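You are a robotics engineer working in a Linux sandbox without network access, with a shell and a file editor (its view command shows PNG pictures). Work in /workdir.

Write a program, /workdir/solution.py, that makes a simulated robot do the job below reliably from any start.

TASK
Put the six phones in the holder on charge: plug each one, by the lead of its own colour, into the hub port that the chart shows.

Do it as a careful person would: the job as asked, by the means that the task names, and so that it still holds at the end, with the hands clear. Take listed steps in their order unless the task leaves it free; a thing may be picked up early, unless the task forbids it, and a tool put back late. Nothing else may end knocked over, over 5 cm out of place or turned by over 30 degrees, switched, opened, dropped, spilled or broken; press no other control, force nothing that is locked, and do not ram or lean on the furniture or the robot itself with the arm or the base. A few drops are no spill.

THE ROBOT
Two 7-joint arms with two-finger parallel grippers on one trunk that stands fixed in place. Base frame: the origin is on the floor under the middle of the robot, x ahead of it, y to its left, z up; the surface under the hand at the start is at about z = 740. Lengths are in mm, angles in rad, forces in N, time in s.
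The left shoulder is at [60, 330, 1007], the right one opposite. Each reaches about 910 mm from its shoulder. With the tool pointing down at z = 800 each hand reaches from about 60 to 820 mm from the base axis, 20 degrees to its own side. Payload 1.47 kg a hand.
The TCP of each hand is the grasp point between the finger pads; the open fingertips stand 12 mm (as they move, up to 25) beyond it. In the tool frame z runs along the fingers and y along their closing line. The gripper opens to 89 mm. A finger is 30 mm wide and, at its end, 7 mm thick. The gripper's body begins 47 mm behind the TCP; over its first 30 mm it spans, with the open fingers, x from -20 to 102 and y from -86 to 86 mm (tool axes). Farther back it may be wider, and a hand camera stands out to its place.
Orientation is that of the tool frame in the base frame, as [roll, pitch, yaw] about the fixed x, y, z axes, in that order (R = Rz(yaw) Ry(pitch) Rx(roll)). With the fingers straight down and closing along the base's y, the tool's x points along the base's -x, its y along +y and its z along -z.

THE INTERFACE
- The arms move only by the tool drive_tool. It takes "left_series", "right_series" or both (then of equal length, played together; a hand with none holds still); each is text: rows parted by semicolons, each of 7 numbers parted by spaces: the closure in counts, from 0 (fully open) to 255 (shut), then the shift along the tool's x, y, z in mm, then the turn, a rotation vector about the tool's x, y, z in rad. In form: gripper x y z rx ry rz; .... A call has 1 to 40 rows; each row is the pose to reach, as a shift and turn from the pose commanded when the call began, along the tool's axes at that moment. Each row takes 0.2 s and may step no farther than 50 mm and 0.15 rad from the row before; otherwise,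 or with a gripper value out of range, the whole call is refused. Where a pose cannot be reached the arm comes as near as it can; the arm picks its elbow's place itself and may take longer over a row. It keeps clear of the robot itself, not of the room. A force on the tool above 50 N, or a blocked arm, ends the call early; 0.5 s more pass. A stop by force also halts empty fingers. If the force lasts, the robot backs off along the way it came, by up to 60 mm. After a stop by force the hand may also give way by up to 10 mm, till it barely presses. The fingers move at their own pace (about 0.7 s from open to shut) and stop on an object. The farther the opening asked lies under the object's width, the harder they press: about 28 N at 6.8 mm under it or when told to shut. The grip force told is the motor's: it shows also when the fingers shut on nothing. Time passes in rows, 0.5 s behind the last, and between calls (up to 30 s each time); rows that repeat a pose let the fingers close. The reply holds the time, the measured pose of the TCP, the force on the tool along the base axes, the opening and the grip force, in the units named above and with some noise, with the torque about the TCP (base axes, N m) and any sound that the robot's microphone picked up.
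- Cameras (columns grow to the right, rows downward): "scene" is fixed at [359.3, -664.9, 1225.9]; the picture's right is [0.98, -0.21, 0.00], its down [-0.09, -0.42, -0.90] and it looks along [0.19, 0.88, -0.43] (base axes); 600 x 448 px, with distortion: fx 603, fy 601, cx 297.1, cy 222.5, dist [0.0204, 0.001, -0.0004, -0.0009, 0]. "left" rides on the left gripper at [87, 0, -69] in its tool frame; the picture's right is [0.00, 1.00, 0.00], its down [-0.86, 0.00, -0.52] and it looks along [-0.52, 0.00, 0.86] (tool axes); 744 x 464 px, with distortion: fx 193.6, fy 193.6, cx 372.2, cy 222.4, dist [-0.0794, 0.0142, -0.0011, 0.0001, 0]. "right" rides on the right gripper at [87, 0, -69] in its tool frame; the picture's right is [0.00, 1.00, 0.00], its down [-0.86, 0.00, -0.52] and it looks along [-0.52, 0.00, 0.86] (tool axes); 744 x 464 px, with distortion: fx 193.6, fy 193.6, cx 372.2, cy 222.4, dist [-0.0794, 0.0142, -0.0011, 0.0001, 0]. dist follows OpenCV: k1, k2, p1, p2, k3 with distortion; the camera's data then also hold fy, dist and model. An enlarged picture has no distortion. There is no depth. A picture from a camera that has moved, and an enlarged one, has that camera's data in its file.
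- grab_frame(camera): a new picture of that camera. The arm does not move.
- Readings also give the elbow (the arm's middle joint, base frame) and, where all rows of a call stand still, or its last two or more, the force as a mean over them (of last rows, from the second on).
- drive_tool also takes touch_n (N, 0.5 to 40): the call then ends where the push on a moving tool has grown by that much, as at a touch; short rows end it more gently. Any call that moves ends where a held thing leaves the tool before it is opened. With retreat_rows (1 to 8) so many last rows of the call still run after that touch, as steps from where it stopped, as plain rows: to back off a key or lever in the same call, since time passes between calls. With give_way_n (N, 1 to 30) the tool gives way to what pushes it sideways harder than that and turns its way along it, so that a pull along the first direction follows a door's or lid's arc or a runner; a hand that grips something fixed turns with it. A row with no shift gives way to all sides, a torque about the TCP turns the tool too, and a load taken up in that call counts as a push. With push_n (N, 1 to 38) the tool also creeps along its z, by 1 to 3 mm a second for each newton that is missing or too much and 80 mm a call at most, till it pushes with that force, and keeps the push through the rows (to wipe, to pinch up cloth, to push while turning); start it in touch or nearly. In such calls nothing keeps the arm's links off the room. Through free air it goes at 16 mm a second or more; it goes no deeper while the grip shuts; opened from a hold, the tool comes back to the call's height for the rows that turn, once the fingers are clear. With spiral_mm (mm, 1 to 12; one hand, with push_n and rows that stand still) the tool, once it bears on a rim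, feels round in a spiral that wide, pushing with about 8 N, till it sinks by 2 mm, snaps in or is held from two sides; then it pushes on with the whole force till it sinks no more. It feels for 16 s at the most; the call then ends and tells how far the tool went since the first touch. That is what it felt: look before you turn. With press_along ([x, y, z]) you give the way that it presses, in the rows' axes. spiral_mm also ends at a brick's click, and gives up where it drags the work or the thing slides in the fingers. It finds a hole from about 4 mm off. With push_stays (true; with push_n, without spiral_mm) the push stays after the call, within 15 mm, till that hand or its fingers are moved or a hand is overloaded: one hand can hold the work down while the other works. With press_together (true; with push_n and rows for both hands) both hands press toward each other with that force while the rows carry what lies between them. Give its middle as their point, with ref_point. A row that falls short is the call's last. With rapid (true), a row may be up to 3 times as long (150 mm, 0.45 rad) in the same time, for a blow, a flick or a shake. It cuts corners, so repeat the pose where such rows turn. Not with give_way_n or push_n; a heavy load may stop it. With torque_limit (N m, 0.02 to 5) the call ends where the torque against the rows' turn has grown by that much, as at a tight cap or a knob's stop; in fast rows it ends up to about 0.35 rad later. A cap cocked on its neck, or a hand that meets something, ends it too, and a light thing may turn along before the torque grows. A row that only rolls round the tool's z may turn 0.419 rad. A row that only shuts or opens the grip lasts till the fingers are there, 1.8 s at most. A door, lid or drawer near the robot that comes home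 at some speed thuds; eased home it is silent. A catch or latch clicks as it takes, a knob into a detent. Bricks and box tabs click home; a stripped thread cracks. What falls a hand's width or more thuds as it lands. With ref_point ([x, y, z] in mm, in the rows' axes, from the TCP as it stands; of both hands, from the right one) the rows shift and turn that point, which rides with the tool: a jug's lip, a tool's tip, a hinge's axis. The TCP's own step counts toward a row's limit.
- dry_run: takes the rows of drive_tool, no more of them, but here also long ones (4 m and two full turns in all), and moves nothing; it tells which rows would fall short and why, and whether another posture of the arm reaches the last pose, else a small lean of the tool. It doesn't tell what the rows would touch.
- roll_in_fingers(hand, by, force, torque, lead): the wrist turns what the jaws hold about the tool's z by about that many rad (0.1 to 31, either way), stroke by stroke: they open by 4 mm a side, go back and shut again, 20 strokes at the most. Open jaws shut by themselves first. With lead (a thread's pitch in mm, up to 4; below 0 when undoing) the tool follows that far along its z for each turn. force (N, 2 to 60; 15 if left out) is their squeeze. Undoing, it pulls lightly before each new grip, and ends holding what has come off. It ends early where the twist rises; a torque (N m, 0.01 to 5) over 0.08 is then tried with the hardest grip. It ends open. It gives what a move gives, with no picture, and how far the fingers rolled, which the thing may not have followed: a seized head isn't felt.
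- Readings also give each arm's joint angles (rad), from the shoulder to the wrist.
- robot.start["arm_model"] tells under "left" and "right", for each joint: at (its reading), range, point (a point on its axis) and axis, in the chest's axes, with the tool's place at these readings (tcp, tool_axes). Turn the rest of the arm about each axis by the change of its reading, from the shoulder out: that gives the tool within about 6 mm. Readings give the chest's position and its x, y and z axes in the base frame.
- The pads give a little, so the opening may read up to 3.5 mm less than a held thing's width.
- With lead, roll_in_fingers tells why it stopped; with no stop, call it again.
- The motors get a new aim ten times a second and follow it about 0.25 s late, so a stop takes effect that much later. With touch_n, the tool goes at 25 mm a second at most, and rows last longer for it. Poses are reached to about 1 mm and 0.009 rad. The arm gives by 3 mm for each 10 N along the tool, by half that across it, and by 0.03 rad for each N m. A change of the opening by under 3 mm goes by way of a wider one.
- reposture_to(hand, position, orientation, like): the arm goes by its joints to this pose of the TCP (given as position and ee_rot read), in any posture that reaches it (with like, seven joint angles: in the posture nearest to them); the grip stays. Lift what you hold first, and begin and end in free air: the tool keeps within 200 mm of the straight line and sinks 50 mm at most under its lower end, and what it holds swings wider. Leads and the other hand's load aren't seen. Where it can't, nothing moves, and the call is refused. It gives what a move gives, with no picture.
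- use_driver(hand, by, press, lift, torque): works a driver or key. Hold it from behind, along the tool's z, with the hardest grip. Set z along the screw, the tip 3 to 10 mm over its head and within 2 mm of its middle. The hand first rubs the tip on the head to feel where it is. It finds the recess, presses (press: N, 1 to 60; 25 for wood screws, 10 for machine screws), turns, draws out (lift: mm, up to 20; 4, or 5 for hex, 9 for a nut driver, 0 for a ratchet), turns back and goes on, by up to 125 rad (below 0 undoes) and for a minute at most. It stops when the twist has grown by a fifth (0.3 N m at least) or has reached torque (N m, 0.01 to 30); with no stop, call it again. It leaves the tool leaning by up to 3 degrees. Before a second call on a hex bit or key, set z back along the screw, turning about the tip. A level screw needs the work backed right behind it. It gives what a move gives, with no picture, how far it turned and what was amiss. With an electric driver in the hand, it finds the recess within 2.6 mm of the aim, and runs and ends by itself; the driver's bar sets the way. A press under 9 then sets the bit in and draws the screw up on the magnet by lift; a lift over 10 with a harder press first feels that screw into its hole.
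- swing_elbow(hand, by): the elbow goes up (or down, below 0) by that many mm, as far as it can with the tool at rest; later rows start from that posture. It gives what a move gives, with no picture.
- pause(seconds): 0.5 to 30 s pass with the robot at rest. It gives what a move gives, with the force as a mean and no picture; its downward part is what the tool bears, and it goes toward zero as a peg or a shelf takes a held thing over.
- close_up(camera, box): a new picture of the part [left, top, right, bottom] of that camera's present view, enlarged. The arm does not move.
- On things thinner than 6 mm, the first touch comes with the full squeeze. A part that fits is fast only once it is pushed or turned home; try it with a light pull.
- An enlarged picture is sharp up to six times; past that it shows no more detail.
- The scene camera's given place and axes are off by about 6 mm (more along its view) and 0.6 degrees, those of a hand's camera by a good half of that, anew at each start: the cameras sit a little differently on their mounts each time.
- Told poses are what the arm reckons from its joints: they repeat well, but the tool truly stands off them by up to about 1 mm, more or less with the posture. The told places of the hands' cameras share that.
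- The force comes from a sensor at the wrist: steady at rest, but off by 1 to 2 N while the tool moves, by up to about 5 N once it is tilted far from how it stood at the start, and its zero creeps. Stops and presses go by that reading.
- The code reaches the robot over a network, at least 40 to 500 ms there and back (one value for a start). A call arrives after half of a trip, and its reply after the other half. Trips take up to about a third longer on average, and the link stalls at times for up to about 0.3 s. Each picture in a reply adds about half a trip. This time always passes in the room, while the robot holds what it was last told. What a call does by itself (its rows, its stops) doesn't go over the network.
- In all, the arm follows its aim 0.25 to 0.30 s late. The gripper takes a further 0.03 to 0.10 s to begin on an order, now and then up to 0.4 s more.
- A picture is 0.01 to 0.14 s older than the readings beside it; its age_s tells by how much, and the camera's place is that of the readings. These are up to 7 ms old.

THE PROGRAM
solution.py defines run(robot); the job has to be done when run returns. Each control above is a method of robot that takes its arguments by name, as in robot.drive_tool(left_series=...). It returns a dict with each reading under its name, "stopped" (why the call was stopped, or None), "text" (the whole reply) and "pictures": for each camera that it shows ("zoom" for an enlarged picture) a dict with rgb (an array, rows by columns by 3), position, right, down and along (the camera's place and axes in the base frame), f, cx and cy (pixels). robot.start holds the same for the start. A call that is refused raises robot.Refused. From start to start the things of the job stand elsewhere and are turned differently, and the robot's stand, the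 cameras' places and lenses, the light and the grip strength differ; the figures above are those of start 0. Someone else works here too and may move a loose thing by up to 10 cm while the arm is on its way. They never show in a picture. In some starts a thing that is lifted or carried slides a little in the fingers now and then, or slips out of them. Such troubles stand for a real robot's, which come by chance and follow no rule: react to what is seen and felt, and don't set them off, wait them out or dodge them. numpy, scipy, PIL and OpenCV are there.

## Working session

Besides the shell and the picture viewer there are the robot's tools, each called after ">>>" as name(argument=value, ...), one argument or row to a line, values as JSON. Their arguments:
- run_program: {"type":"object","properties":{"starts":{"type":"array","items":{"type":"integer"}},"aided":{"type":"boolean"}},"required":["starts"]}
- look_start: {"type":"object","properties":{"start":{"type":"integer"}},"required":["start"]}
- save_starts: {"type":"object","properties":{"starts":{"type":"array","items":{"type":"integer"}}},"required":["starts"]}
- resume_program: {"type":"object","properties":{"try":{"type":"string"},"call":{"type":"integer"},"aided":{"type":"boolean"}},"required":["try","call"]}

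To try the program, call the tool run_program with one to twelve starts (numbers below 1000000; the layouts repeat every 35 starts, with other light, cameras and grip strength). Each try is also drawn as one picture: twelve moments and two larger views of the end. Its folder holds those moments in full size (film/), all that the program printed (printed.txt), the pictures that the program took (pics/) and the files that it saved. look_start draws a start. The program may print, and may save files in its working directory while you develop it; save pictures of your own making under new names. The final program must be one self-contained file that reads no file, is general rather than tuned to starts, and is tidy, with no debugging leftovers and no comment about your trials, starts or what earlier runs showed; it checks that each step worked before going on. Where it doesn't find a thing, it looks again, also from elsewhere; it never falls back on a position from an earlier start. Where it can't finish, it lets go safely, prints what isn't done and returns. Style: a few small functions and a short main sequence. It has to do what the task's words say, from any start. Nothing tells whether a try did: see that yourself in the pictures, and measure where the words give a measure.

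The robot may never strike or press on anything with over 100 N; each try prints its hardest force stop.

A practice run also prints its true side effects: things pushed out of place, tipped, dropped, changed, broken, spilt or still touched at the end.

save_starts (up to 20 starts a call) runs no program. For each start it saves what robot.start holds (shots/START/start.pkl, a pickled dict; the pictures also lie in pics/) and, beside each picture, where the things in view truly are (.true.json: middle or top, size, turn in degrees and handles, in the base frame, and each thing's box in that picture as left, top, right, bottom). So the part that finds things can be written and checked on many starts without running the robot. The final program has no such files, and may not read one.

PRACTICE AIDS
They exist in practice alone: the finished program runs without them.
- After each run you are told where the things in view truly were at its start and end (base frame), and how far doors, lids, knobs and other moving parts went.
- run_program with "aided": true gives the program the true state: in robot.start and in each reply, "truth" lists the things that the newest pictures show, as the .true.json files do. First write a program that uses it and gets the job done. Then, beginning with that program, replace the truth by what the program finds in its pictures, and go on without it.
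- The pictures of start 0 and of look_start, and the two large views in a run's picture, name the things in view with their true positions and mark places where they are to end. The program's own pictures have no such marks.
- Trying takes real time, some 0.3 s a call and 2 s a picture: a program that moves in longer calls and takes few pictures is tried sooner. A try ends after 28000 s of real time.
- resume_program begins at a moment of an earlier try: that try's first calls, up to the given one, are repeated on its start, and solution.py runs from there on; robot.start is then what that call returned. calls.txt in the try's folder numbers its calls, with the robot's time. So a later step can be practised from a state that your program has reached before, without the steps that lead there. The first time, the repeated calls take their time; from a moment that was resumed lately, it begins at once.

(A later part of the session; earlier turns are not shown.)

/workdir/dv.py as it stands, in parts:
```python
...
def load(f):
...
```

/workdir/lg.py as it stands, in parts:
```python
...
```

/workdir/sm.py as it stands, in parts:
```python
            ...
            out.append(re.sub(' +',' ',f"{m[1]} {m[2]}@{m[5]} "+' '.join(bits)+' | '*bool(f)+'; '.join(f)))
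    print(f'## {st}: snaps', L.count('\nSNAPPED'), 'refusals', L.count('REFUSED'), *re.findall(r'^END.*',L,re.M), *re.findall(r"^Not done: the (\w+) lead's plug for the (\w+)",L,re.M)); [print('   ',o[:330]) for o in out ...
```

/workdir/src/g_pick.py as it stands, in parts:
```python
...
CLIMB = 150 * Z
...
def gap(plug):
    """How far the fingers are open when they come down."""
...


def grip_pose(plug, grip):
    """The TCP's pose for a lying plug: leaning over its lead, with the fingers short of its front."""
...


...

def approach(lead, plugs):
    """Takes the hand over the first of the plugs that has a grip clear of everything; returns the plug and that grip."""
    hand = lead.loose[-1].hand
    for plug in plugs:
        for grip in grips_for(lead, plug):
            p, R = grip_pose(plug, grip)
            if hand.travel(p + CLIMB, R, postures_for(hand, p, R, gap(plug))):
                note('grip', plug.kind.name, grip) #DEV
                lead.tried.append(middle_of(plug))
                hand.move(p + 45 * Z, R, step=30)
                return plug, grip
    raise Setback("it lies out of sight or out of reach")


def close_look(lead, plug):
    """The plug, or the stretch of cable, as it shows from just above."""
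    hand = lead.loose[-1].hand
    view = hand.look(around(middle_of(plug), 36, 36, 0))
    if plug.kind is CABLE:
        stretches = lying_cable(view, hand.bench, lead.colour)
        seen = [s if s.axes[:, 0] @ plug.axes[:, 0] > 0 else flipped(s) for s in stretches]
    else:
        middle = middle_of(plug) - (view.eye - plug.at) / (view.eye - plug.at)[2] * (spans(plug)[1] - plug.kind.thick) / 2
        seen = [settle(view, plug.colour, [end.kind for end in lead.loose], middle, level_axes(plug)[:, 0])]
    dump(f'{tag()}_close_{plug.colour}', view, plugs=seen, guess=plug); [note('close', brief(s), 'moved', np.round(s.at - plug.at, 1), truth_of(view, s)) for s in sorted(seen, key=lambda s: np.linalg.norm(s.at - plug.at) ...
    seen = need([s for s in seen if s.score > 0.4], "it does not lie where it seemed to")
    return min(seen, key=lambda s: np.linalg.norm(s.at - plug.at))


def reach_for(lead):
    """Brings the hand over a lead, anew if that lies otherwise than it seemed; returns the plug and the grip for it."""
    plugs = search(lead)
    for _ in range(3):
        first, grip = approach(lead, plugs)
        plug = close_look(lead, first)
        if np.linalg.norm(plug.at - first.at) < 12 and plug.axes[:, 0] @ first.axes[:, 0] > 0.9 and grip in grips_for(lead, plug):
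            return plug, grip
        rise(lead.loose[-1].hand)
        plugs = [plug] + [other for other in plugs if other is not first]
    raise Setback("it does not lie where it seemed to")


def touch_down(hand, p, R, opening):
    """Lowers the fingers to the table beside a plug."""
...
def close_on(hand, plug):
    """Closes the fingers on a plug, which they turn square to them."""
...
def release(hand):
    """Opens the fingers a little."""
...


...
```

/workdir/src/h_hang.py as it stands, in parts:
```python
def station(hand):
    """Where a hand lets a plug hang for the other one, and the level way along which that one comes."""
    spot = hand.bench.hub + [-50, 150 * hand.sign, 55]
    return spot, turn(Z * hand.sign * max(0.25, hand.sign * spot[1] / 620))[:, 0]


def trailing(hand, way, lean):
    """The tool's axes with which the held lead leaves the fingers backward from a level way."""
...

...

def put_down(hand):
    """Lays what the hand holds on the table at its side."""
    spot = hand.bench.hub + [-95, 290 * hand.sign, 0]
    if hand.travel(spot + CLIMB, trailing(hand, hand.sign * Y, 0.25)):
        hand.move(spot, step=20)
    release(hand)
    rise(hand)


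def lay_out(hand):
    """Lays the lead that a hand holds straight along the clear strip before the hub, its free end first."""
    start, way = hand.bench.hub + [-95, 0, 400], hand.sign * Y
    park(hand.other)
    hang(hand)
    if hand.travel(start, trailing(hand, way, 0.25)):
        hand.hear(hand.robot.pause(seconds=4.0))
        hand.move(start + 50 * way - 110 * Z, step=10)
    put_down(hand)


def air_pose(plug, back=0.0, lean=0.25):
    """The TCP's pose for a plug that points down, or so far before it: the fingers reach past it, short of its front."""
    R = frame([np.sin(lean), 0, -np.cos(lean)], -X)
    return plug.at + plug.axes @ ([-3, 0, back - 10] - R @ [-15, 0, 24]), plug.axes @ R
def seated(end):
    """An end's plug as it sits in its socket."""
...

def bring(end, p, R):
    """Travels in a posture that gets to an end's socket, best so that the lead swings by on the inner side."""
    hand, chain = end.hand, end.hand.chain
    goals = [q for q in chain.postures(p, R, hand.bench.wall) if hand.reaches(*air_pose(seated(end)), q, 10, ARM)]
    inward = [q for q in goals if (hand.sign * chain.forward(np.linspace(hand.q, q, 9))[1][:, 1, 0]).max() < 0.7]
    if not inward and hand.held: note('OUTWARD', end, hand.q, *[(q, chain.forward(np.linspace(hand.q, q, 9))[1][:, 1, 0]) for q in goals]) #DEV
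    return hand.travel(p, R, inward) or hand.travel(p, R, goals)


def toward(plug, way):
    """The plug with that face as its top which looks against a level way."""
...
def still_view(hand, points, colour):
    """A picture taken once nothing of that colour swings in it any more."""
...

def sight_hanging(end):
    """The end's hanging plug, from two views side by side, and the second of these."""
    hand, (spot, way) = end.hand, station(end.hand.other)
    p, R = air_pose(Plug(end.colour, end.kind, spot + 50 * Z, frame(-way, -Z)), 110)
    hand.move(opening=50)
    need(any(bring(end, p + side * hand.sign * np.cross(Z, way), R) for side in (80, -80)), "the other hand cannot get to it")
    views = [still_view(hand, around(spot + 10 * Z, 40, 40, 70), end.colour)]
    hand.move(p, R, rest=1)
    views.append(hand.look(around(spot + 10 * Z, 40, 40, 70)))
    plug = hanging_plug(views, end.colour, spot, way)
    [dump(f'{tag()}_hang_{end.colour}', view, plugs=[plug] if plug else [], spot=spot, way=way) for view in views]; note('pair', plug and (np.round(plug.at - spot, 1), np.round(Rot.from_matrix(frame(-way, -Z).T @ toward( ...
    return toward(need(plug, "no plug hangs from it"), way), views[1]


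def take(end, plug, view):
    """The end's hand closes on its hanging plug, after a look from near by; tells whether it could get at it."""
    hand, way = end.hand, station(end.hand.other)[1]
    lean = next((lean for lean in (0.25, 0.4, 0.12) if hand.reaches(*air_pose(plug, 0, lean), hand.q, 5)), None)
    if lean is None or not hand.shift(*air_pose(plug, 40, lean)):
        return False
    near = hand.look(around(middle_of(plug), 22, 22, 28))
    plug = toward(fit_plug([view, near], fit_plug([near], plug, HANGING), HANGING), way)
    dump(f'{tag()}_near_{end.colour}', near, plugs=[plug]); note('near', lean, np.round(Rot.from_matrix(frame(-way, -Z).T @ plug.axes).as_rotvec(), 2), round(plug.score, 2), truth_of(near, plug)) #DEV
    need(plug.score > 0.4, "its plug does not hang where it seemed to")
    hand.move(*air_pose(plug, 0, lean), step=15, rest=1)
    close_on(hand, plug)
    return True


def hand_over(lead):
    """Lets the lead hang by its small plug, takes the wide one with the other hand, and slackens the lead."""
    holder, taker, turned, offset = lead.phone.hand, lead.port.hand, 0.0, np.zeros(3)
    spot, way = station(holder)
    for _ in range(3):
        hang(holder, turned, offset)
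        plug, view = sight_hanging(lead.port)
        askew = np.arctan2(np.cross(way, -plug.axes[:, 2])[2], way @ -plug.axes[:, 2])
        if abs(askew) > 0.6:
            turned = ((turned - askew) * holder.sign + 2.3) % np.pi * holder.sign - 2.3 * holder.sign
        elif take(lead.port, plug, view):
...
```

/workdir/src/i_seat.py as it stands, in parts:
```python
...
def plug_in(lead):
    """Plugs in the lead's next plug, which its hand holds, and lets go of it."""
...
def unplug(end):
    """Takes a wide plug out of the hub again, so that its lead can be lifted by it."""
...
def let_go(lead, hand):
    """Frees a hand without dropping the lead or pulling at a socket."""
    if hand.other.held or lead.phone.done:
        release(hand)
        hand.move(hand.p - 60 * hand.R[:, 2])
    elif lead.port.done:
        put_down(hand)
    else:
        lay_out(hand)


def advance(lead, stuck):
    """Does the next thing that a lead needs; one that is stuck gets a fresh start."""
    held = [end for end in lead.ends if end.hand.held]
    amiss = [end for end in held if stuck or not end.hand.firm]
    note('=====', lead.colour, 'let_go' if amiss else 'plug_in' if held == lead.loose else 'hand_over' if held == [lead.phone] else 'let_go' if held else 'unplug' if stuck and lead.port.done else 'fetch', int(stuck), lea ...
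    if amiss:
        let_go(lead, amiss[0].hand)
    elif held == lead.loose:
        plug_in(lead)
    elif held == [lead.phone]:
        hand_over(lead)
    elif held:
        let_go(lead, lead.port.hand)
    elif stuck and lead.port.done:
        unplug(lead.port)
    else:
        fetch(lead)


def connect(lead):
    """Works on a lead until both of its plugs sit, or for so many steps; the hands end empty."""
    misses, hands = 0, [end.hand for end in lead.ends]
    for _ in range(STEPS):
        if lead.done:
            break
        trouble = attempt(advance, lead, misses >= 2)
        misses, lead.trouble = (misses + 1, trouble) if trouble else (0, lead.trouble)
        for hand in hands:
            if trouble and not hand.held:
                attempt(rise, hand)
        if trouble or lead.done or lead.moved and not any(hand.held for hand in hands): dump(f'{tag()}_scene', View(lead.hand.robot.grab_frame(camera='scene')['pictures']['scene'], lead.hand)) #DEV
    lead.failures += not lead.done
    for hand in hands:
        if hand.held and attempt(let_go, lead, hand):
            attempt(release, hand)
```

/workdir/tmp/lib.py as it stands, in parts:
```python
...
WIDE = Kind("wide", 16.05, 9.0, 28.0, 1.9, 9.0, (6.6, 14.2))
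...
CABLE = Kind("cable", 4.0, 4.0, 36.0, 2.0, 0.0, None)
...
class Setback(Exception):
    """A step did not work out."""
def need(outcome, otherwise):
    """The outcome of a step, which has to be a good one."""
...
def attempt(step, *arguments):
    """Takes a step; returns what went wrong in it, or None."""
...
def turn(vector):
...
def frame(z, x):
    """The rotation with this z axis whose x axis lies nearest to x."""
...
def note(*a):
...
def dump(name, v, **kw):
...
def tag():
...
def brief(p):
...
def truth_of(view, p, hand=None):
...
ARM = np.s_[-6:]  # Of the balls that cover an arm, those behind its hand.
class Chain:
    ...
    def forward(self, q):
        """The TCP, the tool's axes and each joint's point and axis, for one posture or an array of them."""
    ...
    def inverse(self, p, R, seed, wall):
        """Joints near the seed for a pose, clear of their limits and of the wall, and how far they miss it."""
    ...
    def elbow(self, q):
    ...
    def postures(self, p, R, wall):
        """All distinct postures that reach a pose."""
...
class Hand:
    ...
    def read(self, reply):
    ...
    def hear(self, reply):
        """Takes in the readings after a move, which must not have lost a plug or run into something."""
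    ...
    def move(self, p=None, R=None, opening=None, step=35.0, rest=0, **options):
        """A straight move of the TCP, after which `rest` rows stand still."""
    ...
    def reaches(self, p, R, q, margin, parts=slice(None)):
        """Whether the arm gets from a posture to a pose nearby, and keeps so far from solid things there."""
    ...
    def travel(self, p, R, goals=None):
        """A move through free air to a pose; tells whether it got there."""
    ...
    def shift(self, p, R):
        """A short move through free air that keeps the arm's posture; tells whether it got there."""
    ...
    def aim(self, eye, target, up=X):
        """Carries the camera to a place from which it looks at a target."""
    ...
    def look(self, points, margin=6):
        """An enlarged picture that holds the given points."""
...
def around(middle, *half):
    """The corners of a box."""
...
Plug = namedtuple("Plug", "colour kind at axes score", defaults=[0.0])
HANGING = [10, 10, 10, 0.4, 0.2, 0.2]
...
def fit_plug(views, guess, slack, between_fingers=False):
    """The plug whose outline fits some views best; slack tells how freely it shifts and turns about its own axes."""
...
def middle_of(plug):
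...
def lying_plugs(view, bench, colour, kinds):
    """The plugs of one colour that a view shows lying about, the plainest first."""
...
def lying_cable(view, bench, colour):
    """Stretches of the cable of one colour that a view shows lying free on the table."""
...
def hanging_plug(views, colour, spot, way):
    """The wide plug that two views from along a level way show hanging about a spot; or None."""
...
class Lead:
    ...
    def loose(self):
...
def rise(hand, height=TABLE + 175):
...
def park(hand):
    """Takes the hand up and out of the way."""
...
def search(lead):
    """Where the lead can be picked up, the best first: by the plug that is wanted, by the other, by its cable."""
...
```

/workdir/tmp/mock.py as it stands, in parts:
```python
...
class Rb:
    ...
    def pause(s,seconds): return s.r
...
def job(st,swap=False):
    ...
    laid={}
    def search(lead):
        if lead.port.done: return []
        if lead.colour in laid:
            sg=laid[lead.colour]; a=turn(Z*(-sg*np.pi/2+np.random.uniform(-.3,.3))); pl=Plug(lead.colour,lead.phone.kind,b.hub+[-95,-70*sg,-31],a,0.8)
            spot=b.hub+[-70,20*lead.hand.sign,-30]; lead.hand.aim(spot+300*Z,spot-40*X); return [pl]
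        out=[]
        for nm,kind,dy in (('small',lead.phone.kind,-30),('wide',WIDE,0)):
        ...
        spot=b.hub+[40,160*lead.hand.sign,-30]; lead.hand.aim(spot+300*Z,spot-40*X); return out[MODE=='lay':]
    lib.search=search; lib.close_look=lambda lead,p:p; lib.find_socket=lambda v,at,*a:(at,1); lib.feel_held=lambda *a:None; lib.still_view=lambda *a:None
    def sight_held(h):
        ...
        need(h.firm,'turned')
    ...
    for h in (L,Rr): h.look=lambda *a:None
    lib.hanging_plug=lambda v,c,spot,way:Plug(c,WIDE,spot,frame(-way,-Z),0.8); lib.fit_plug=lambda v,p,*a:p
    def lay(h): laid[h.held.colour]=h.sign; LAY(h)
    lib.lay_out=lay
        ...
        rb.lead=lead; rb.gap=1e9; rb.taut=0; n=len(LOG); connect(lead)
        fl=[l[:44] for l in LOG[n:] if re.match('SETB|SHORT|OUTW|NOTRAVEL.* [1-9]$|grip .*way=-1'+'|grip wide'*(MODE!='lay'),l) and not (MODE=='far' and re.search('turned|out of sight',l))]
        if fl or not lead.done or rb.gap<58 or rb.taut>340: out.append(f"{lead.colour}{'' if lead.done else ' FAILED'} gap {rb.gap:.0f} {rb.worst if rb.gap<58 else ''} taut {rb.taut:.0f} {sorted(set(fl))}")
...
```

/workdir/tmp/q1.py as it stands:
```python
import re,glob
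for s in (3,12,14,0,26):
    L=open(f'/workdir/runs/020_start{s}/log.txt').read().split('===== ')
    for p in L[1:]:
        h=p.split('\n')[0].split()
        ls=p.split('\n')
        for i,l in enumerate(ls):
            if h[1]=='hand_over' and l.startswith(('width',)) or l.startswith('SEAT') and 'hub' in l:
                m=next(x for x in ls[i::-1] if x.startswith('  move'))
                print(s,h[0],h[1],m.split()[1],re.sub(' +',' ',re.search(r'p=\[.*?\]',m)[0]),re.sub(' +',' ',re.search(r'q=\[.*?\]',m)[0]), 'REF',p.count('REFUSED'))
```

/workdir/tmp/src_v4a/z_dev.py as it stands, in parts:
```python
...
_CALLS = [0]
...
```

View /workdir/tmp/a.png

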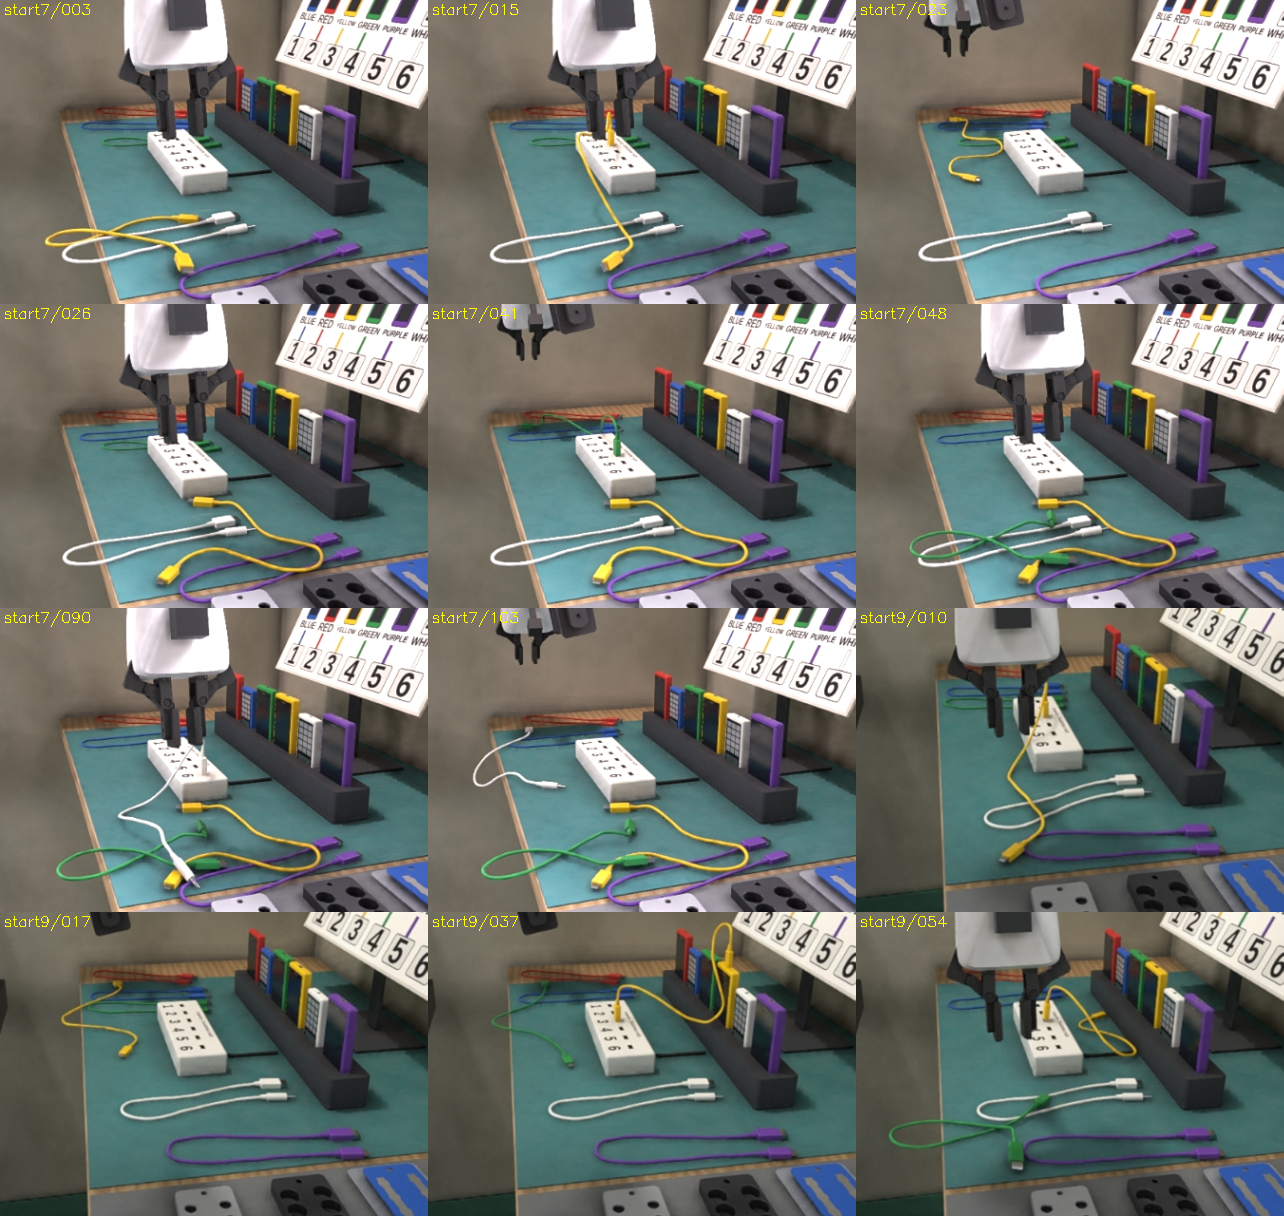

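```bash
cd /workdir; export PYTHONPATH=$PYTHONPATH:/workdir:/workdir/tmp; python3 lg.py 020_start7 895 3 q | tail -42 | cut -c1-190 | awk '!/^NOTRAVEL/ || n++<4'; python3 lg.py 020_start7 949 1 q | head -8 | cut -c1-190
```

```text
 move r t=1476.9 p=[449.2 -258.9 915.6] F=[0.9 0.8 -0.3] w=19.2 q=[0.32 -0.13 -0.02 2.34 -0.28 1.03 -1.11] 
green fetch 0 1476.9 call 942
 repo r t=1479.4 p=[404. -278.3 1034.3] F=[0.4 0.9 -0.4] w=19.2 q=[0.16 -0.61 0. 2.45 -0.03 1.11 0.18] [0.01 -0. -0.01 0. -0.01 -0. 0.01] 
 move l t=1480.5 p=[404. 341.9 1034.2] F=[-1. -0.3 0.4] w=29.5 q=[-0.22 -0.63 0.14 2.46 0.11 1.12 -0.13] 
 repo l t=1482.5 p=[417.8 195.6 986.5] F=[-0.8 -0.4 0.9] w=29.5 q=[0.01 -0.46 0.46 2.45 -0.14 0.96 0.44] [-0. -0. 0. -0. 0. 0. -0.] 
 repo l t=1483.8 p=[421.9 95.6 956. ] F=[-0.8 -0.6 0.7] w=29.5 q=[0.25 -0.28 0.43 2.43 -0.29 0.77 0.8 ] [0.01 0. -0.01 0. -0. -0. 0. ] 
 repo l t=1484.8 p=[422.9 52.2 945.8] F=[-0.9 -0.1 0.5] w=29.5 q=[0.42 -0.21 0.32 2.43 -0.35 0.63 1. ] [0.02 0. -0.01 0. -0.01 -0. 0. ] 
search -70 20 ['green flat [509.4 -165.1 744.6] yaw=90 dip=1 roll=-1 s=0.71', 'green wide [489.8 -144.5 743.9] yaw=67 dip=-5 roll=-5 s=0.70']
NOTRAVEL left [509.51 -188.26 917.37] [0. -1. -0. -0.98 -0. 0.21 -0.21 0. -0.98] 0
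NOTRAVEL left [509.52 -190.37 918.27] [0. -1. -0. -0.95 -0. 0.31 -0.31 0. -0.95] 0
NOTRAVEL left [509.52 -192.53 918.91] [0. -1. -0. -0.9 -0. 0.43 -0.43 0. -0.9 ] 0
NOTRAVEL left [512.32 -188.25 919.05] [-0.02 -0.99 -0.12 -0.98 -0. 0.21 -0.21 0.12 -0.97] 0
SETBACK it lies out of sight or out of reach
green fetch 0 1484.8 call 949
 move l t=1490.9 p=[423.1 52.6 946. ] F=[-0.8 -0.2 0.3] w=29.5 q=[0.41 -0.21 0.32 2.43 -0.35 0.63 1. ] 
 repo l t=1491.9 p=[423.1 52.6 946. ] F=[-0.8 -0.2 0.2] w=29.5 q=[0.41 -0.21 0.32 2.43 -0.35 0.63 1. ] [0.02 0. -0.01 -0. -0.01 -0. 0. ] 
search -70 20 ['green wide [489.7 -143.7 745. ] yaw=67 dip=-8 roll=-5 s=0.71', 'green flat [509.3 -163.2 744. ] yaw=90 dip=1 roll=-7 s=0.68']
SETBACK it lies out of sight or out of reach
green fetch 0 1484.8 call 949
 move l t=1490.9 p=[423.1 52.6 946. ] F=[-0.8 -0.2 0.3] w=29.5 q=[0.41 -0.21 0.32 2.43 -0.35 0.63 1. ] 
 repo l t=1491.9 p=[423.1 52.6 946. ] F=[-0.8 -0.2 0.2] w=29.5 q=[0.41 -0.21 0.32 2.43 -0.35 0.63 1. ] [0.02 0. -0.01 -0. -0.01 -0. 0. ] 
search -70 20 ['green wide [489.7 -143.7 745. ] yaw=67 dip=-8 roll=-5 s=0.71', 'green flat [509.3 -163.2 744. ] yaw=90 dip=1 roll=-7 s=0.68']
NOTRAVEL left [509.19 -186.34 916.19] [-0. -1. 0. -0.98 0. 0.21 -0.21 0. -0.98] 0
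NOTRAVEL left [509.18 -188.45 917.1 ] [-0. -1. 0. -0.95 0. 0.31 -0.31 0. -0.95] 0
NOTRAVEL left [509.17 -190.61 917.73] [-0. -1. 0. -0.9 0. 0.43 -0.43 0. -0.9 ] 0
NOTRAVEL left [512. -186.35 917.89] [-0.03 -0.99 -0.12 -0.98 0. 0.21 -0.21 0.12 -0.97] 0
```

```bash
cd /workdir; export PYTHONPATH=$PYTHONPATH:/workdir:/workdir/tmp; python3 sm.py 020 -v | grep plug_in | sed 's/plug_in@//; s/NOTRAVEL; OUTWARD/OUT/; s/moved //' | cut -c5-170; grep -h '^inspect' runs/020_start*/log.txt | sed "s/inspect the //; s/ lead's plug for the//" | tr '\n' ';'
```

```text
yellow 62 held 0.83 [-0.9 -1.6 -0.5] sock [-0.4 -0.8 0. ] 0.96 poke 0.2 rim 1.7 hub 9.4 snap
yellow 78 held 0.82 [ 1.9 -0.5 1.2] sock [0.2 0. 0. ] 1.0 poke 1.5 rim -0.1 phone 7.8 snap
green 128 held 0.83 [-0.5 -0.8 -0.2] sock [ 0.2 -0.2 0. ] 0.96 poke 1.3 rim 1.1 hub 9.3 snap
green 144 held 0.81 [ 0.1 -1.4 0.1] sock [-0.6 0.8 0. ] 0.99 poke 1.4 rim 0.7 phone 8.1 snap
white 354 held 0.55 [ 0.1 -1.4 0.1] sock [-0.4 -0.6 0. ] 0.96 poke -0.4 rim 1.3 hub 8.9 snap
white 369 held 0.65 [ 0.9 -0.4 0.4] sock [-1.8 1.4 0. ] 0.68 sock [ 2.2 -1.4 0. ] 1.0 poke 1.6 rim 0.4 phone 10.0 | NOTRAVEL; AGAIN; HIDDEN; OUTWARD
blue 568 held 0.74 [-0.2 -0.6 -0.1] sock [ 0. -0.2 0. ] 0.63 sock [0.2 0.2 0. ] 0.64 poke -0.6 rim 1.2 hub 8.9 snap | HIDDENx2
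blue 593 held 0.81 [ 0.3 -1.4 0.2] sock [-1.2 0.8 0. ] 0.93 poke -0.2 rim 1.7 phone 15.4 snap
yellow 88 held 0.84 [-0.2 -0.2 -0.1] sock [ 2.8 -1.4 0. ] 0.97 poke -0.2 rim 0.4 hub 9.3 snap
yellow 103 held 0.8 [ 0.9 -0. 0.5] sock [0. 0.2 0. ] 0.99 poke 1.5 rim 0.7 phone 7.4 snap
green 178 held 0.84 [-0.5 -0.2 -0.3] sock [ 0.2 -0.2 0. ] 0.94 poke 1.8 rim 1.0 hub 9.4 snap
green 195 held 0.81 [ 0.7 -0. 0.5] sock [1.6 0. 0. ] 0.99 poke -0.7 rim 0.6 phone 7.6 snap
yellow 159 held 0.83 [0.4 0. 0.2] sock [0. 1.4 0. ] 0.94 poke -1.0 rim 1.0 hub 9.5 snap
yellow 174 held 0.74 [-0. -1.8 0. ] sock [ 0.4 -0.2 0. ] 0.56 sock [-0.4 1. 0. ] 0.88 poke 2.5 rim -0.6 phone 7.3 snap | NOTRAVEL; HIDDEN; OUTWARD
green 257 held 0.83 [-1.1 -1.8 -0.6] sock [-0.2 0. 0. ] 0.79 poke 0.7 rim -0.0 hub 9.4 snap
green 275 held 0.82 [-0.3 0.2 -0.2] sock [ 0. -0.2 0. ] 1.0 poke 2.0 rim 0.1 phone 7.3 snap
yellow 99 held 0.83 [-0.2 -0.2 -0.1] sock [ 0. -1.4 0. ] 0.95 poke -0.7 rim 0.1 hub 9.3 snap
yellow 114 | OUT; its plug has turned in the fingers
green 257 held 0.84 [-0.1 1. -0.1] sock [0. 0. 0.] 0.95 poke 1.9 rim 0.4 hub 9.1 snap
green 272 | OUT; its plug has turned in the fingers
white 438 held 0.21 [-8.6 -0.5 -2.9] sock [-0.2 -1.6 0. ] 0.99 poke -0.0 rim 0.0 hub 9.0 snap
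white 453 | its plug has turned in the fingers
white 544 held 0.55 [-0.9 -0.2 -0.5] sock [0.2 0.4 0. ] 0.96 poke 1.8 rim 0.4 hub 9.0 snap
white 559 held 0.61 [0.4 0.8 0.2] sock [ 0.6 -0.6 0. ] 1.0 poke -2.2 rim 2.0 phone 16.6 snap
yellow 61 held 0.86 [-0. 1.2 0. ] sock [0.8 0. 0. ] 0.96 poke 0.6 rim 1.0 hub 9.2 snap
yellow 76 | its plug has turned in the fingers
yellow 155 held 0.85 [-0.2 1. -0.1] sock [0. 0. 0.] 0.95 poke 0.1 rim 1.2 hub 9.3 snap
yellow 170 held 0.82 [-0.2 0.4 -0.1] sock [-0.6 0. 0. ] 1.0 poke 1.6 rim 0.6 phone 7.7 snap
green 273 held 0.85 [-0.4 0.2 -0.2] sock [-0.2 -0.2 0. ] 0.95 poke 0.4 rim 0.8 hub 9.1 snap
green 290 | its plug has turned in the fingers
yellow 431 held 0.85 [-0. 0.6 0. ] sock [0. 0.2 0. ] 0.95 poke -0.6 rim 1.1 hub 9.0 snap
yellow 447 held 0.82 [0.5 0.4 0.3] sock [ 0.2 -0.4 0. ] 1.0 poke 1.6 rim -0.0 phone 7.8 snap
yellow 93 held 0.83 [-0.7 -0.2 -0.4] sock [-2.6 -0.4 0. ] 0.95 poke 2.4 rim 0.1 hub 9.4 snap
yellow 108 held 0.81 [1.6 0.4 1.2] sock [-0.2 -0.2 0. ] 0.99 poke -1.6 rim 0.0 phone 7.4 snap
green 225 held 0.83 [-0.4 0.6 -0.2] sock [0.2 0.2 0. ] 0.95 poke 2.0 rim 1.1 hub 9.3 snap
green 241 held 0.81 [ 0.5 -0.2 0.4] sock [-0.8 0.4 0. ] 1.0 poke 4.1 rim 0.8 phone 7.9 snap | OUT
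yellow 68 held 0.82 [-0.7 -0.4 -0.4] sock [-1.4 -0.6 0. ] 0.96 poke 0.9 rim -0.2 hub 9.4 snap
yellow 84 held 0.81 [1.5 0.4 1. ] sock [ 0.4 -0.2 0. ] 1.0 poke 0.1 rim 1.0 phone 8.0 snap
green 152 held 0.82 [1.1 0.8 0.5] sock [0.4 0. 0. ] 0.95 poke 0.5 rim 0.2 hub 9.3 snap
green 169 held 0.82 [ 1.7 -0.2 1.1] sock [-0.4 0.4 0. ] 0.99 poke 0.4 rim 0.6 phone 8.1 snap | OUT
white 266 held 0.44 [ 0.5 -0.2 0.3] sock [-1.4 -0.6 0. ] 0.96 poke -0.5 rim 1.0 hub 9.3 snap
white 281 held 0.42 [1.3 0.6 0.5] sock [ 0.6 -0.2 0. ] 0.99 poke 1.9 rim 1.3 phone 14.6 snap
blue 336 held 0.83 [-0.5 0.4 -0.3] sock [0.2 0. 0. ] 0.95 poke 1.4 rim 1.0 hub 9.0 snap
blue 351 held 0.82 [0.8 0.2 0.5] sock [-0.8 -0.2 0. ] 0.93 poke 0.5 rim 2.0 phone 17.6 snap
green 456 held 0.86 [ 0. -0.6 0. ] sock [-0.2 0.2 0. ] 0.96 poke -0.1 rim 1.1 hub 9.2 snap
green 471 held 0.82 [ 1. -0.8 0.7] sock [0.2 0. 0. ] 1.0 poke 0.2 rim 0.5 phone 7.8 snap
blue 912 held 0.86 [ 0.1 -1.4 0. ] sock [-0.6 -0.2 0. ] 0.96 poke 0.7 rim 0.6 hub 9.7 snap
blue 927 held 0.83 [ 0.2 -0.2 0.1] sock [-0.2 -0.4 0. ] 0.92 poke -0.6 rim 1.6 phone 15.7 snap
yellow 1063 held 0.84 [ 0.2 -1. 0.1] sock [0. 0.4 0. ] 0.95 poke 0.0 rim 0.5 hub 9.7 snap
yellow 1080 held 0.82 [ 1.3 -1.1 0.7] sock [ 0. -0.4 0. ] 0.96 poke 1.5 rim 0.8 phone 7.3 snap | OUT
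white 1255 held 0.57 [ 0.4 -0.4 0.2] sock [0. 0.6 0. ] 0.96 poke -0.1 rim 1.2 hub 9.4 snap
white 1271 held 0.68 [ 0.9 -1. 0.6] sock [0. 0. 0.] 0.99 poke 0.6 rim 1.5 phone 15.7 snap | OUT
green hub 0.56 0.98;green phone 0.0 0.99;blue hub 0.4 0.14;blue phone 0.0 1.0;yellow hub 0.59 1.0;yellow phone 0.0 1.0;white hub 0.26 0.96;white phone 0.59 1.0;green hub 0.55 0.98;green phone -0.09 0.99;yellow hub 0.45 0.78;yellow phone 0.0 0.99;green hub 0.53 0.98;green phone 0.25 0.99;yellow hub 0.56 1.0;yellow phone 0.22 1.0;green hub 0.57 1.0;green phone 0.29 0.99;blue hub 0.6 1.0;blue phone 0.25 1.0;yellow hub 0.59 1.0;yellow phone 0.0 1.0;white hub 0.21 0.99;white phone 0.0 0.99;green hub 0.47 0.98;green phone -0.16 0.99;blue hub 0.6 1.0;blue phone 0.0 1.0;yellow hub 0.57 1.0;yellow phone 0.0 1.0;white hub 0.0 0.7;white phone 0.0 1.0;green hub 0.61 0.99;green phone -0.09 0.99;yellow hub 0.56 1.0;yellow phone 0.1 1.0;white hub 0.05 0.98;white phone 0.0 1.0;white hub 0.06 0.98;white phone 0.0 1.0;yellow hub 0.6 1.0;yellow phone 0.0 1.0;yellow hub 0.62 1.0;yellow phone 1.0 0.0;yellow hub 0.6 1.0;yellow phone 0.0 1.0;yellow hub 0.6 1.0;yellow phone 0.0 1.0;
```

```bash
cd /workdir; grep -H '^close' runs/02*/log.txt runs/018*/log.txt | python3 -c "
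import sys,re
for l in sys.stdin:
    m=re.search(r'moved \[(.*?)\]',l)
    if m and max(abs(float(x)) for x in m[1].split())>7: print(re.sub(' +',' ',l[5:150]))
"; ls runs/020_start3 | grep -v pkl; grep -c . runs/020_start3/printed.txt; python3 - <<'EOF'
import json,glob
t=json.load(open(glob.glob('/workdir/shots/3/pics/*scene*.true.json')[0]))
t=t if isinstance(t,list) else t['things']
for x in t: print({k:v for k,v in x.items() if k in('name','centre','size','kind','loose','fixed','top')})
EOF
```

```text
018_start1/log.txt:close white round [ 504. -111.3 745.1] yaw=84 dip=-1 roll=-1 s=0.14 moved [ 4.2 22.7 0. ] TRUE [500.0, -123.0, 752.0] yaw 1
calls.txt
film
film.png
log.txt
pics
printed.txt
solution.py
8
{'name': 'red charging lead', 'centre': [395.0, 296.0, 741.0]}
{'name': 'red wide plug', 'centre': [503.0, 350.0, 744.0], 'size': [16.0, 9.0, 46.0]}
{'name': 'red small plug', 'centre': [513.0, 315.0, 744.0], 'size': [13.0, 8.0, 42.0]}
{'name': 'blue charging lead', 'centre': [515.0, 269.0, 742.0]}
{'name': 'blue wide plug', 'centre': [637.0, 283.0, 744.0], 'size': [16.0, 9.0, 46.0]}
{'name': 'blue small plug', 'centre': [632.0, 247.0, 745.0], 'size': [10.0, 10.0, 49.0]}
{'name': 'green charging lead', 'centre': [438.0, 157.0, 742.0]}
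{'name': 'green wide plug', 'centre': [546.0, 210.0, 744.0], 'size': [16.0, 9.0, 46.0]}
{'name': 'green small plug', 'centre': [557.0, 175.0, 744.0], 'size': [13.0, 8.0, 42.0]}
{'name': 'yellow charging lead', 'centre': [560.0, -117.0, 742.0]}
{'name': 'yellow wide plug', 'centre': [629.0, -26.0, 744.0], 'size': [16.0, 9.0, 46.0]}
{'name': 'yellow small plug', 'centre': [628.0, -62.0, 744.0], 'size': [13.0, 8.0, 42.0]}
{'name': 'white charging lead', 'centre': [481.0, -218.0, 742.0]}
{'name': 'white wide plug', 'centre': [597.0, -189.0, 744.0], 'size': [16.0, 9.0, 46.0]}
{'name': 'white small plug', 'centre': [604.0, -225.0, 745.0], 'size': [10.0, 10.0, 49.0]}
{'name': 'purple charging lead', 'centre': [609.0, -246.0, 742.0]}
```

```bash
cd /workdir; export PYTHONPATH=$PYTHONPATH:/workdir:/workdir/tmp; cp -r src tmp/src_v5; python3 - <<'EOF'
import re
def sub(f,a,b):
    s=open(f).read(); assert s.count(a)==1,(f,a,s.count(a)); open(f,'w').write(s.replace(a,b))
def fn(f,name,new):
    s=open(f).read(); m=re.search(rf'^def {name}\(.*?(?=^\S|\Z)',s[s.index(f'def {name}(')+0:],re.M|re.S)
    i=s.index(f'def {name}('); rest=s[i:]; k=re.search(r'\n\n\n(?=\S)|\n*\Z',rest); open(f,'w').write(s[:i]+new.strip('\n')+rest[k.start():])
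open('tmp/ed.py','w').write('''import re
def sub(f,a,b):
    f='/workdir/src/'+f; s=open(f).read(); assert s.count(a)==1,(f,a,s.count(a)); open(f,'w').write(s.replace(a,b))
def fn(f,name,new):
    f='/workdir/src/'+f; s=open(f).read(); i=s.index(f'def {name}('); rest=s[i:]; k=re.search(r'\\n\\n\\n(?=\\S)|\\n*\\Z',rest); open(f,'w').write(s[:i]+new.strip('\\n')+rest[k.start():])
''')
EOF
python3 - <<'EOF'
from ed import *
fn('h_hang.py','station','''
def station(hand):
    """Where a hand lets a plug hang for the other one, and the level way along which that one comes."""
    hub = hand.bench.hub
    out = max(hand.sign * hub[1] + 165, 120)
    return np.array([hub[0] - 50, hand.sign * out, hub[2] + 55]), turn(Z * hand.sign * max(0.25, out / 620))[:, 0]
''')
fn('h_hang.py','hang','''
def hang(hand, turned=0.0, dangle=None):
    """Lifts the held lead until it hangs free, and brings its lower plug, so far from the TCP, gently to the station."""
    spot, way = station(hand)
    way, chain, wall = turn(Z * turned) @ way, hand.chain, hand.bench.wall
    top, R = spot + 45 * way + 430 * Z if dangle is None else spot - dangle, trailing(hand, way, 0.75)
    upright = [q for q in chain.postures(top, R, wall) if q[5] > 0 and abs(chain.elbow(q)[1]) > 200 and chain.elbow(q)[2] > 1200]
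    for share in (0, 0.4, 0.7, 1):
        lift = np.array([*(hand.p + share * (top - hand.p))[:2], top[2]])
        low = lift - 180 * Z * (hand.p[2] < top[2] - 80)
        goals = [chain.inverse(low, R, q, wall)[0] for q in upright if all(hand.reaches(p, R, q, 3) for p in (lift, low))]
        if hand.travel(low, R, goals):
            for p in (lift, top):
                hand.move(p, R, step=np.linalg.norm(p - hand.p) / 12.5 + 0.1)
            return
    raise Setback("it cannot be lifted")
''')
fn('h_hang.py','put_down','''
def put_down(hand):
    """Lays what the hand holds on the table at its side."""
    spot = hand.bench.hub + [-100, 290 * hand.sign, 0]
    if hand.travel(spot + CLIMB, trailing(hand, hand.sign * Y, 0.25)):
        hand.move(spot, step=20)
    release(hand)
    rise(hand)
''')
fn('h_hang.py','lay_out','''
def lay_out(hand):
    """Lays the lead that a hand holds straight along the clear strip before the hub, its free end first."""
    way = hand.sign * Y
    park(hand.other)
    hang(hand)
    for out, lean in ((0, 0.25), (20, 0), (40, -0.3), (80, -0.3), (120, -0.4)):
        if hand.travel(hand.bench.hub + [-100, 0, 400] + out * way, trailing(hand, way, lean)):
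            note('lay', out, lean) #DEV
            hand.hear(hand.robot.pause(seconds=4.0))
            hand.move(hand.p + 50 * way - 110 * Z, step=10)
            break
    put_down(hand)
''')
fn('h_hang.py','bring','''
def bring(end, p, R):
    """Travels in a posture that gets to an end's socket, best with a bent wrist and the lead on the inner side."""
    hand, chain = end.hand, end.hand.chain
    goals = [q for q in chain.postures(p, R, hand.bench.wall) if hand.reaches(*air_pose(seated(end)), q, 10, ARM)]
    inward = lambda q: (hand.sign * chain.forward(np.linspace(hand.q, q, 9))[1][:, 1, 0]).max() < 0.7
    best = [q for q in goals if (inward(q) if hand.held else abs(q[5]) > 0.6)]
    if not best: note('OUTWARD' if hand.held else 'STRAIGHT', end, hand.q, *goals) #DEV
    return hand.travel(p, R, best) or hand.travel(p, R, goals)
''')
fn('h_hang.py','sight_hanging','''
def sight_hanging(end):
    """The end's hanging plug, or None, from two views side by side, and the second of these."""
    hand, (spot, way) = end.hand, station(end.hand.other)
    p, R = air_pose(Plug(end.colour, end.kind, spot + 50 * Z, frame(-way, -Z)), 110)
    hand.move(opening=50)
    need(any(bring(end, p + side * hand.sign * np.cross(Z, way), R) for side in (80, -80)), "the other hand cannot get to it")
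    views = [still_view(hand, around(spot + 20 * Z, 40, 40, 70), end.colour)]
    hand.move(p, R, rest=1)
    views.append(hand.look(around(spot + 20 * Z, 40, 40, 70)))
    plug = hanging_plug(views, end.colour, spot, way)
    [dump(f'{tag()}_hang_{end.colour}', view, plugs=[plug] if plug else [], spot=spot, way=way) for view in views]; note('pair', plug and (np.round(plug.at - spot, 1), np.round(Rot.from_matrix(frame(-way, -Z).T @ toward(plug, way).axes).as_rotvec(), 2), round(float(plug.score), 2), truth_of(views[1], plug))) #DEV
    return plug, views[1]


def askew(plug, way):
    """How far a hanging plug is turned from facing a hand that comes along a level way."""
    facing = -toward(plug, way).axes[:, 2]
    return np.arctan2(np.cross(way, facing)[2], way @ facing)


def lean_for(hand, plug):
    """A lean with which the hand can take a hanging plug without a change of posture; or None."""
    way = station(hand.other)[1]
    clear = lambda lean: all(hand.reaches(*air_pose(toward(plug, way), back, lean), hand.q, 5) for back in (0, 40))
    return next(filter(clear, (0.25, 0.4, 0.12)), None) if abs(askew(plug, way)) < 0.5 else None


def present(holder, plug, turned):
    """Turns and shifts the hanging lead so that the other hand can take its plug; returns the holder's new turn."""
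    spot, way = station(holder)
    turns = [holder.sign * ((holder.sign * (turned - askew(plug, way) + extra) + 2.3) % np.pi - 2.3)
             for extra in (0, 0.25, -0.25, 0.45, -0.45)]
    fits = lambda new: lean_for(holder.other, plug._replace(at=spot, axes=turn(Z * (new - turned)) @ plug.axes))
    new = next(filter(fits, turns), turns[0])
    note('present', round(turned, 2), round(new, 2), fits(new)) #DEV
    hang(holder, new, turn(Z * (new - turned)) @ (plug.at - holder.p))
    return new
''')
fn('h_hang.py','take','''
def take(end, plug, view, lean):
    """The end's hand closes on its hanging plug, after a look from near by."""
    hand, way = end.hand, station(end.hand.other)[1]
    need(hand.shift(*air_pose(toward(plug, way), 40, lean)), "its plug hangs out of reach")
    near = hand.look(around(middle_of(plug), 22, 22, 28))
    plug = toward(fit_plug([view, near], fit_plug([near], plug, HANGING), HANGING), way)
    dump(f'{tag()}_near_{end.colour}', near, plugs=[plug]); note('near', lean, np.round(Rot.from_matrix(frame(-way, -Z).T @ plug.axes).as_rotvec(), 2), round(plug.score, 2), truth_of(near, plug)) #DEV
    need(plug.score > 0.4, "its plug does not hang where it seemed to")
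    hand.move(*air_pose(plug, 0, lean), step=15, rest=1)
    close_on(hand, plug)
''')
fn('h_hang.py','hand_over','''
def hand_over(lead, misses):
    """Lets the lead hang by its small plug, turned otherwise after a miss, and takes the wide one with the other hand."""
    holder, taker = lead.phone.hand, lead.port.hand
    turned = -1.0 * holder.sign * misses
    hang(holder, turned)
    for _ in range(3):
        plug, view = sight_hanging(lead.port)
        lean = lean_for(taker, need(plug, "no plug hangs from it"))
        if lean:
            return take(lead.port, plug, view, lean)
        turned = present(holder, plug, turned)
    raise Setback("its plug hangs out of reach")
''')
# fetch by either hand
fn('g_pick.py','search','''
def search(lead, hand):
    """Where the lead can be picked up, the best first: by the plug that is wanted, by the other, by its cable."""
    wanted, found = lead.loose[-1], []
    spots = [(40, 160), (70, 290), (70, 30), (-70, 220), (-70, 20)]
    for x, y in reversed(spots) if lead.moved else spots:
        spot = hand.bench.hub + [x, y * hand.sign, -30]
        if not any(plug.kind is wanted.kind and plug.score > 0.6 for plug in found) and hand.aim(spot + 300 * Z, spot - 40 * X):
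            view = hand.look(around(spot + 30 * X, 130, 170, 0))
            found += lying_plugs(view, hand.bench, lead.colour, [end.kind for end in lead.loose])
            dump(f'{tag()}_search_{lead.colour}', view, plugs=found); note('search', x, y, [brief(p) for p in found if p.kind is not CABLE][-3:]) #DEV
            found += lying_cable(view, hand.bench, lead.colour)
    tries = lambda plug: sum(np.linalg.norm(middle_of(plug) - at) < 15 for at in lead.tried)
    return sorted(found, key=lambda plug: 0.3 * ((plug.kind is not wanted.kind) + (plug.kind is CABLE) + 1.5 * tries(plug)) - plug.score)
''')
sub('g_pick.py','def approach(lead, plugs):','def approach(lead, hand, plugs):')
sub('g_pick.py','''returns the plug and that grip."""
    hand = lead.loose[-1].hand
''','''returns the plug and that grip."""
''')
sub('g_pick.py','def close_look(lead, plug):','def close_look(lead, hand, plug):')
sub('g_pick.py','''from just above."""
    hand = lead.loose[-1].hand
''','''from just above."""
''')
sub('g_pick.py','def reach_for(lead):','def reach_for(lead, hand):')
sub('g_pick.py','search(lead)\n','search(lead, hand)\n')
sub('g_pick.py','approach(lead, plugs)\n','approach(lead, hand, plugs)\n')
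sub('g_pick.py','close_look(lead, first)','close_look(lead, hand, first)')
sub('g_pick.py','rise(lead.loose[-1].hand)','rise(hand)')
fn('g_pick.py','fetch','''
def fetch(lead, hand):
    """Picks a lead up from the table: by the plug that is wanted, else by whatever can be had."""
    wanted = lead.loose[-1]
    park(hand.other)
    hand.move(opening=30)
    plug, grip = reach_for(lead, hand)
    touch_down(hand, *grip_pose(plug, grip), gap(plug))
    close_on(hand, plug)
    hand.firm &= plug.kind is wanted.kind and hand is wanted.hand
    lead.moved, lead.tried = True, []
    rise(hand, hand.p[2] + CLIMB[2])
''')
fn('i_seat.py','advance','''
def advance(lead, misses):
    """Does the next thing that a lead needs; after two misses in a row it gets a fresh start."""
    held, stuck = [end for end in lead.ends if end.hand.held], misses >= 2
    amiss = [end for end in held if stuck or not end.hand.firm]
    note('=====', lead.colour, 'let_go' if amiss else 'plug_in' if held == lead.loose else 'hand_over' if held == [lead.phone] else 'let_go' if held else 'unplug' if stuck and lead.port.done else 'fetch', misses, lead.hand.reply['t'], 'call', _CALLS[0]) #DEV
    if amiss:
        let_go(lead, amiss[0].hand)
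    elif held == lead.loose:
        plug_in(lead)
    elif held == [lead.phone]:
        hand_over(lead, misses)
    elif held:
        let_go(lead, lead.port.hand)
    elif stuck and lead.port.done:
        unplug(lead.port)
    else:
        fetch(lead, lead.port.hand if misses % 4 == 3 else lead.loose[-1].hand)
''')
sub('i_seat.py','attempt(advance, lead, misses >= 2)','attempt(advance, lead, misses)')
s=open('/workdir/tmp/mock.py').read()
s=s.replace('def search(lead):','def search(lead,hand):').replace('lambda lead,p:p;','lambda lead,hand,p:p;')
s=s.replace("lib.hanging_plug=lambda v,c,spot,way:Plug(c,WIDE,spot,frame(-way,-Z),0.8)","lib.hanging_plug=HP")
s=s.replace("    def lay(h):","""    def lay(h):""").replace("    laid={}\n","""    laid={}; rng=np.random.default_rng(st+sum(int(a[4:]) for a in sys.argv if a.startswith('seed'))); rel={}
    def HP(v,c,spot,way):
        h=next(l for l in b.leads if l.colour==c).phone.hand; F=frame(Z,h.R[:,2])
        if c not in rel: rel[c]=(np.array([-35,0,-432])+rng.uniform(-1,1,3)*[22,35,18], turn(Z*rng.uniform(-1.57,1.57))@frame(-X,-Z)@turn([0,rng.uniform(-.35,.35),rng.uniform(-.6,.6)]))
        return Plug(c,WIDE,h.p+F@rel[c][0],F@rel[c][1],0.8)
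""")
s=s.replace("'SETB|SHORT|OUTW|","'SETB|SHORT|STRAI|present.*None|lay [1-9]|")
open('/workdir/tmp/mock.py','w').write(s)
EOF
(python3 tmp/mock.py 14 2 26 > tmp/o1.txt 2>&1 & python3 tmp/mock.py 27 0 1 > tmp/o2.txt 2>&1; wait; cat tmp/o1.txt tmp/o2.txt | cut -c1-260)
```

```text
14 [393.  80.] calls 353
    white gap 86  taut 360 []
    red gap 98  taut 287 ['SHORT left 0']
2 [493.  80.] calls 327
26 [493. 130.] calls 325
27 [543.  80.] calls 345
    purple gap 108  taut 302 ['grip wide Grip(way=1, lean=0.21, roll=0)', 'lay 20 0']
0 [543. 130.] calls 353
    red gap 71  taut 289 ['grip wide Grip(way=1, lean=0.21, roll=0)']
1 [543.  30.] calls 351
```

```bash
cd /workdir; export PYTHONPATH=$PYTHONPATH:/workdir:/workdir/tmp; (for a in "lay seed100" "far seed200"; do python3 tmp/mock.py 14 2 26 $a; done > tmp/o1.txt 2>&1 & for a in "lay seed100" "far seed200"; do python3 tmp/mock.py 27 0 1 $a; done > tmp/o2.txt 2>&1; wait; cat tmp/o1.txt tmp/o2.txt | cut -c1-220)
```

```text
Still running in the background as job /tmp/bash_jobs.1000/fe1a92eb5638 (pid 7838).
```

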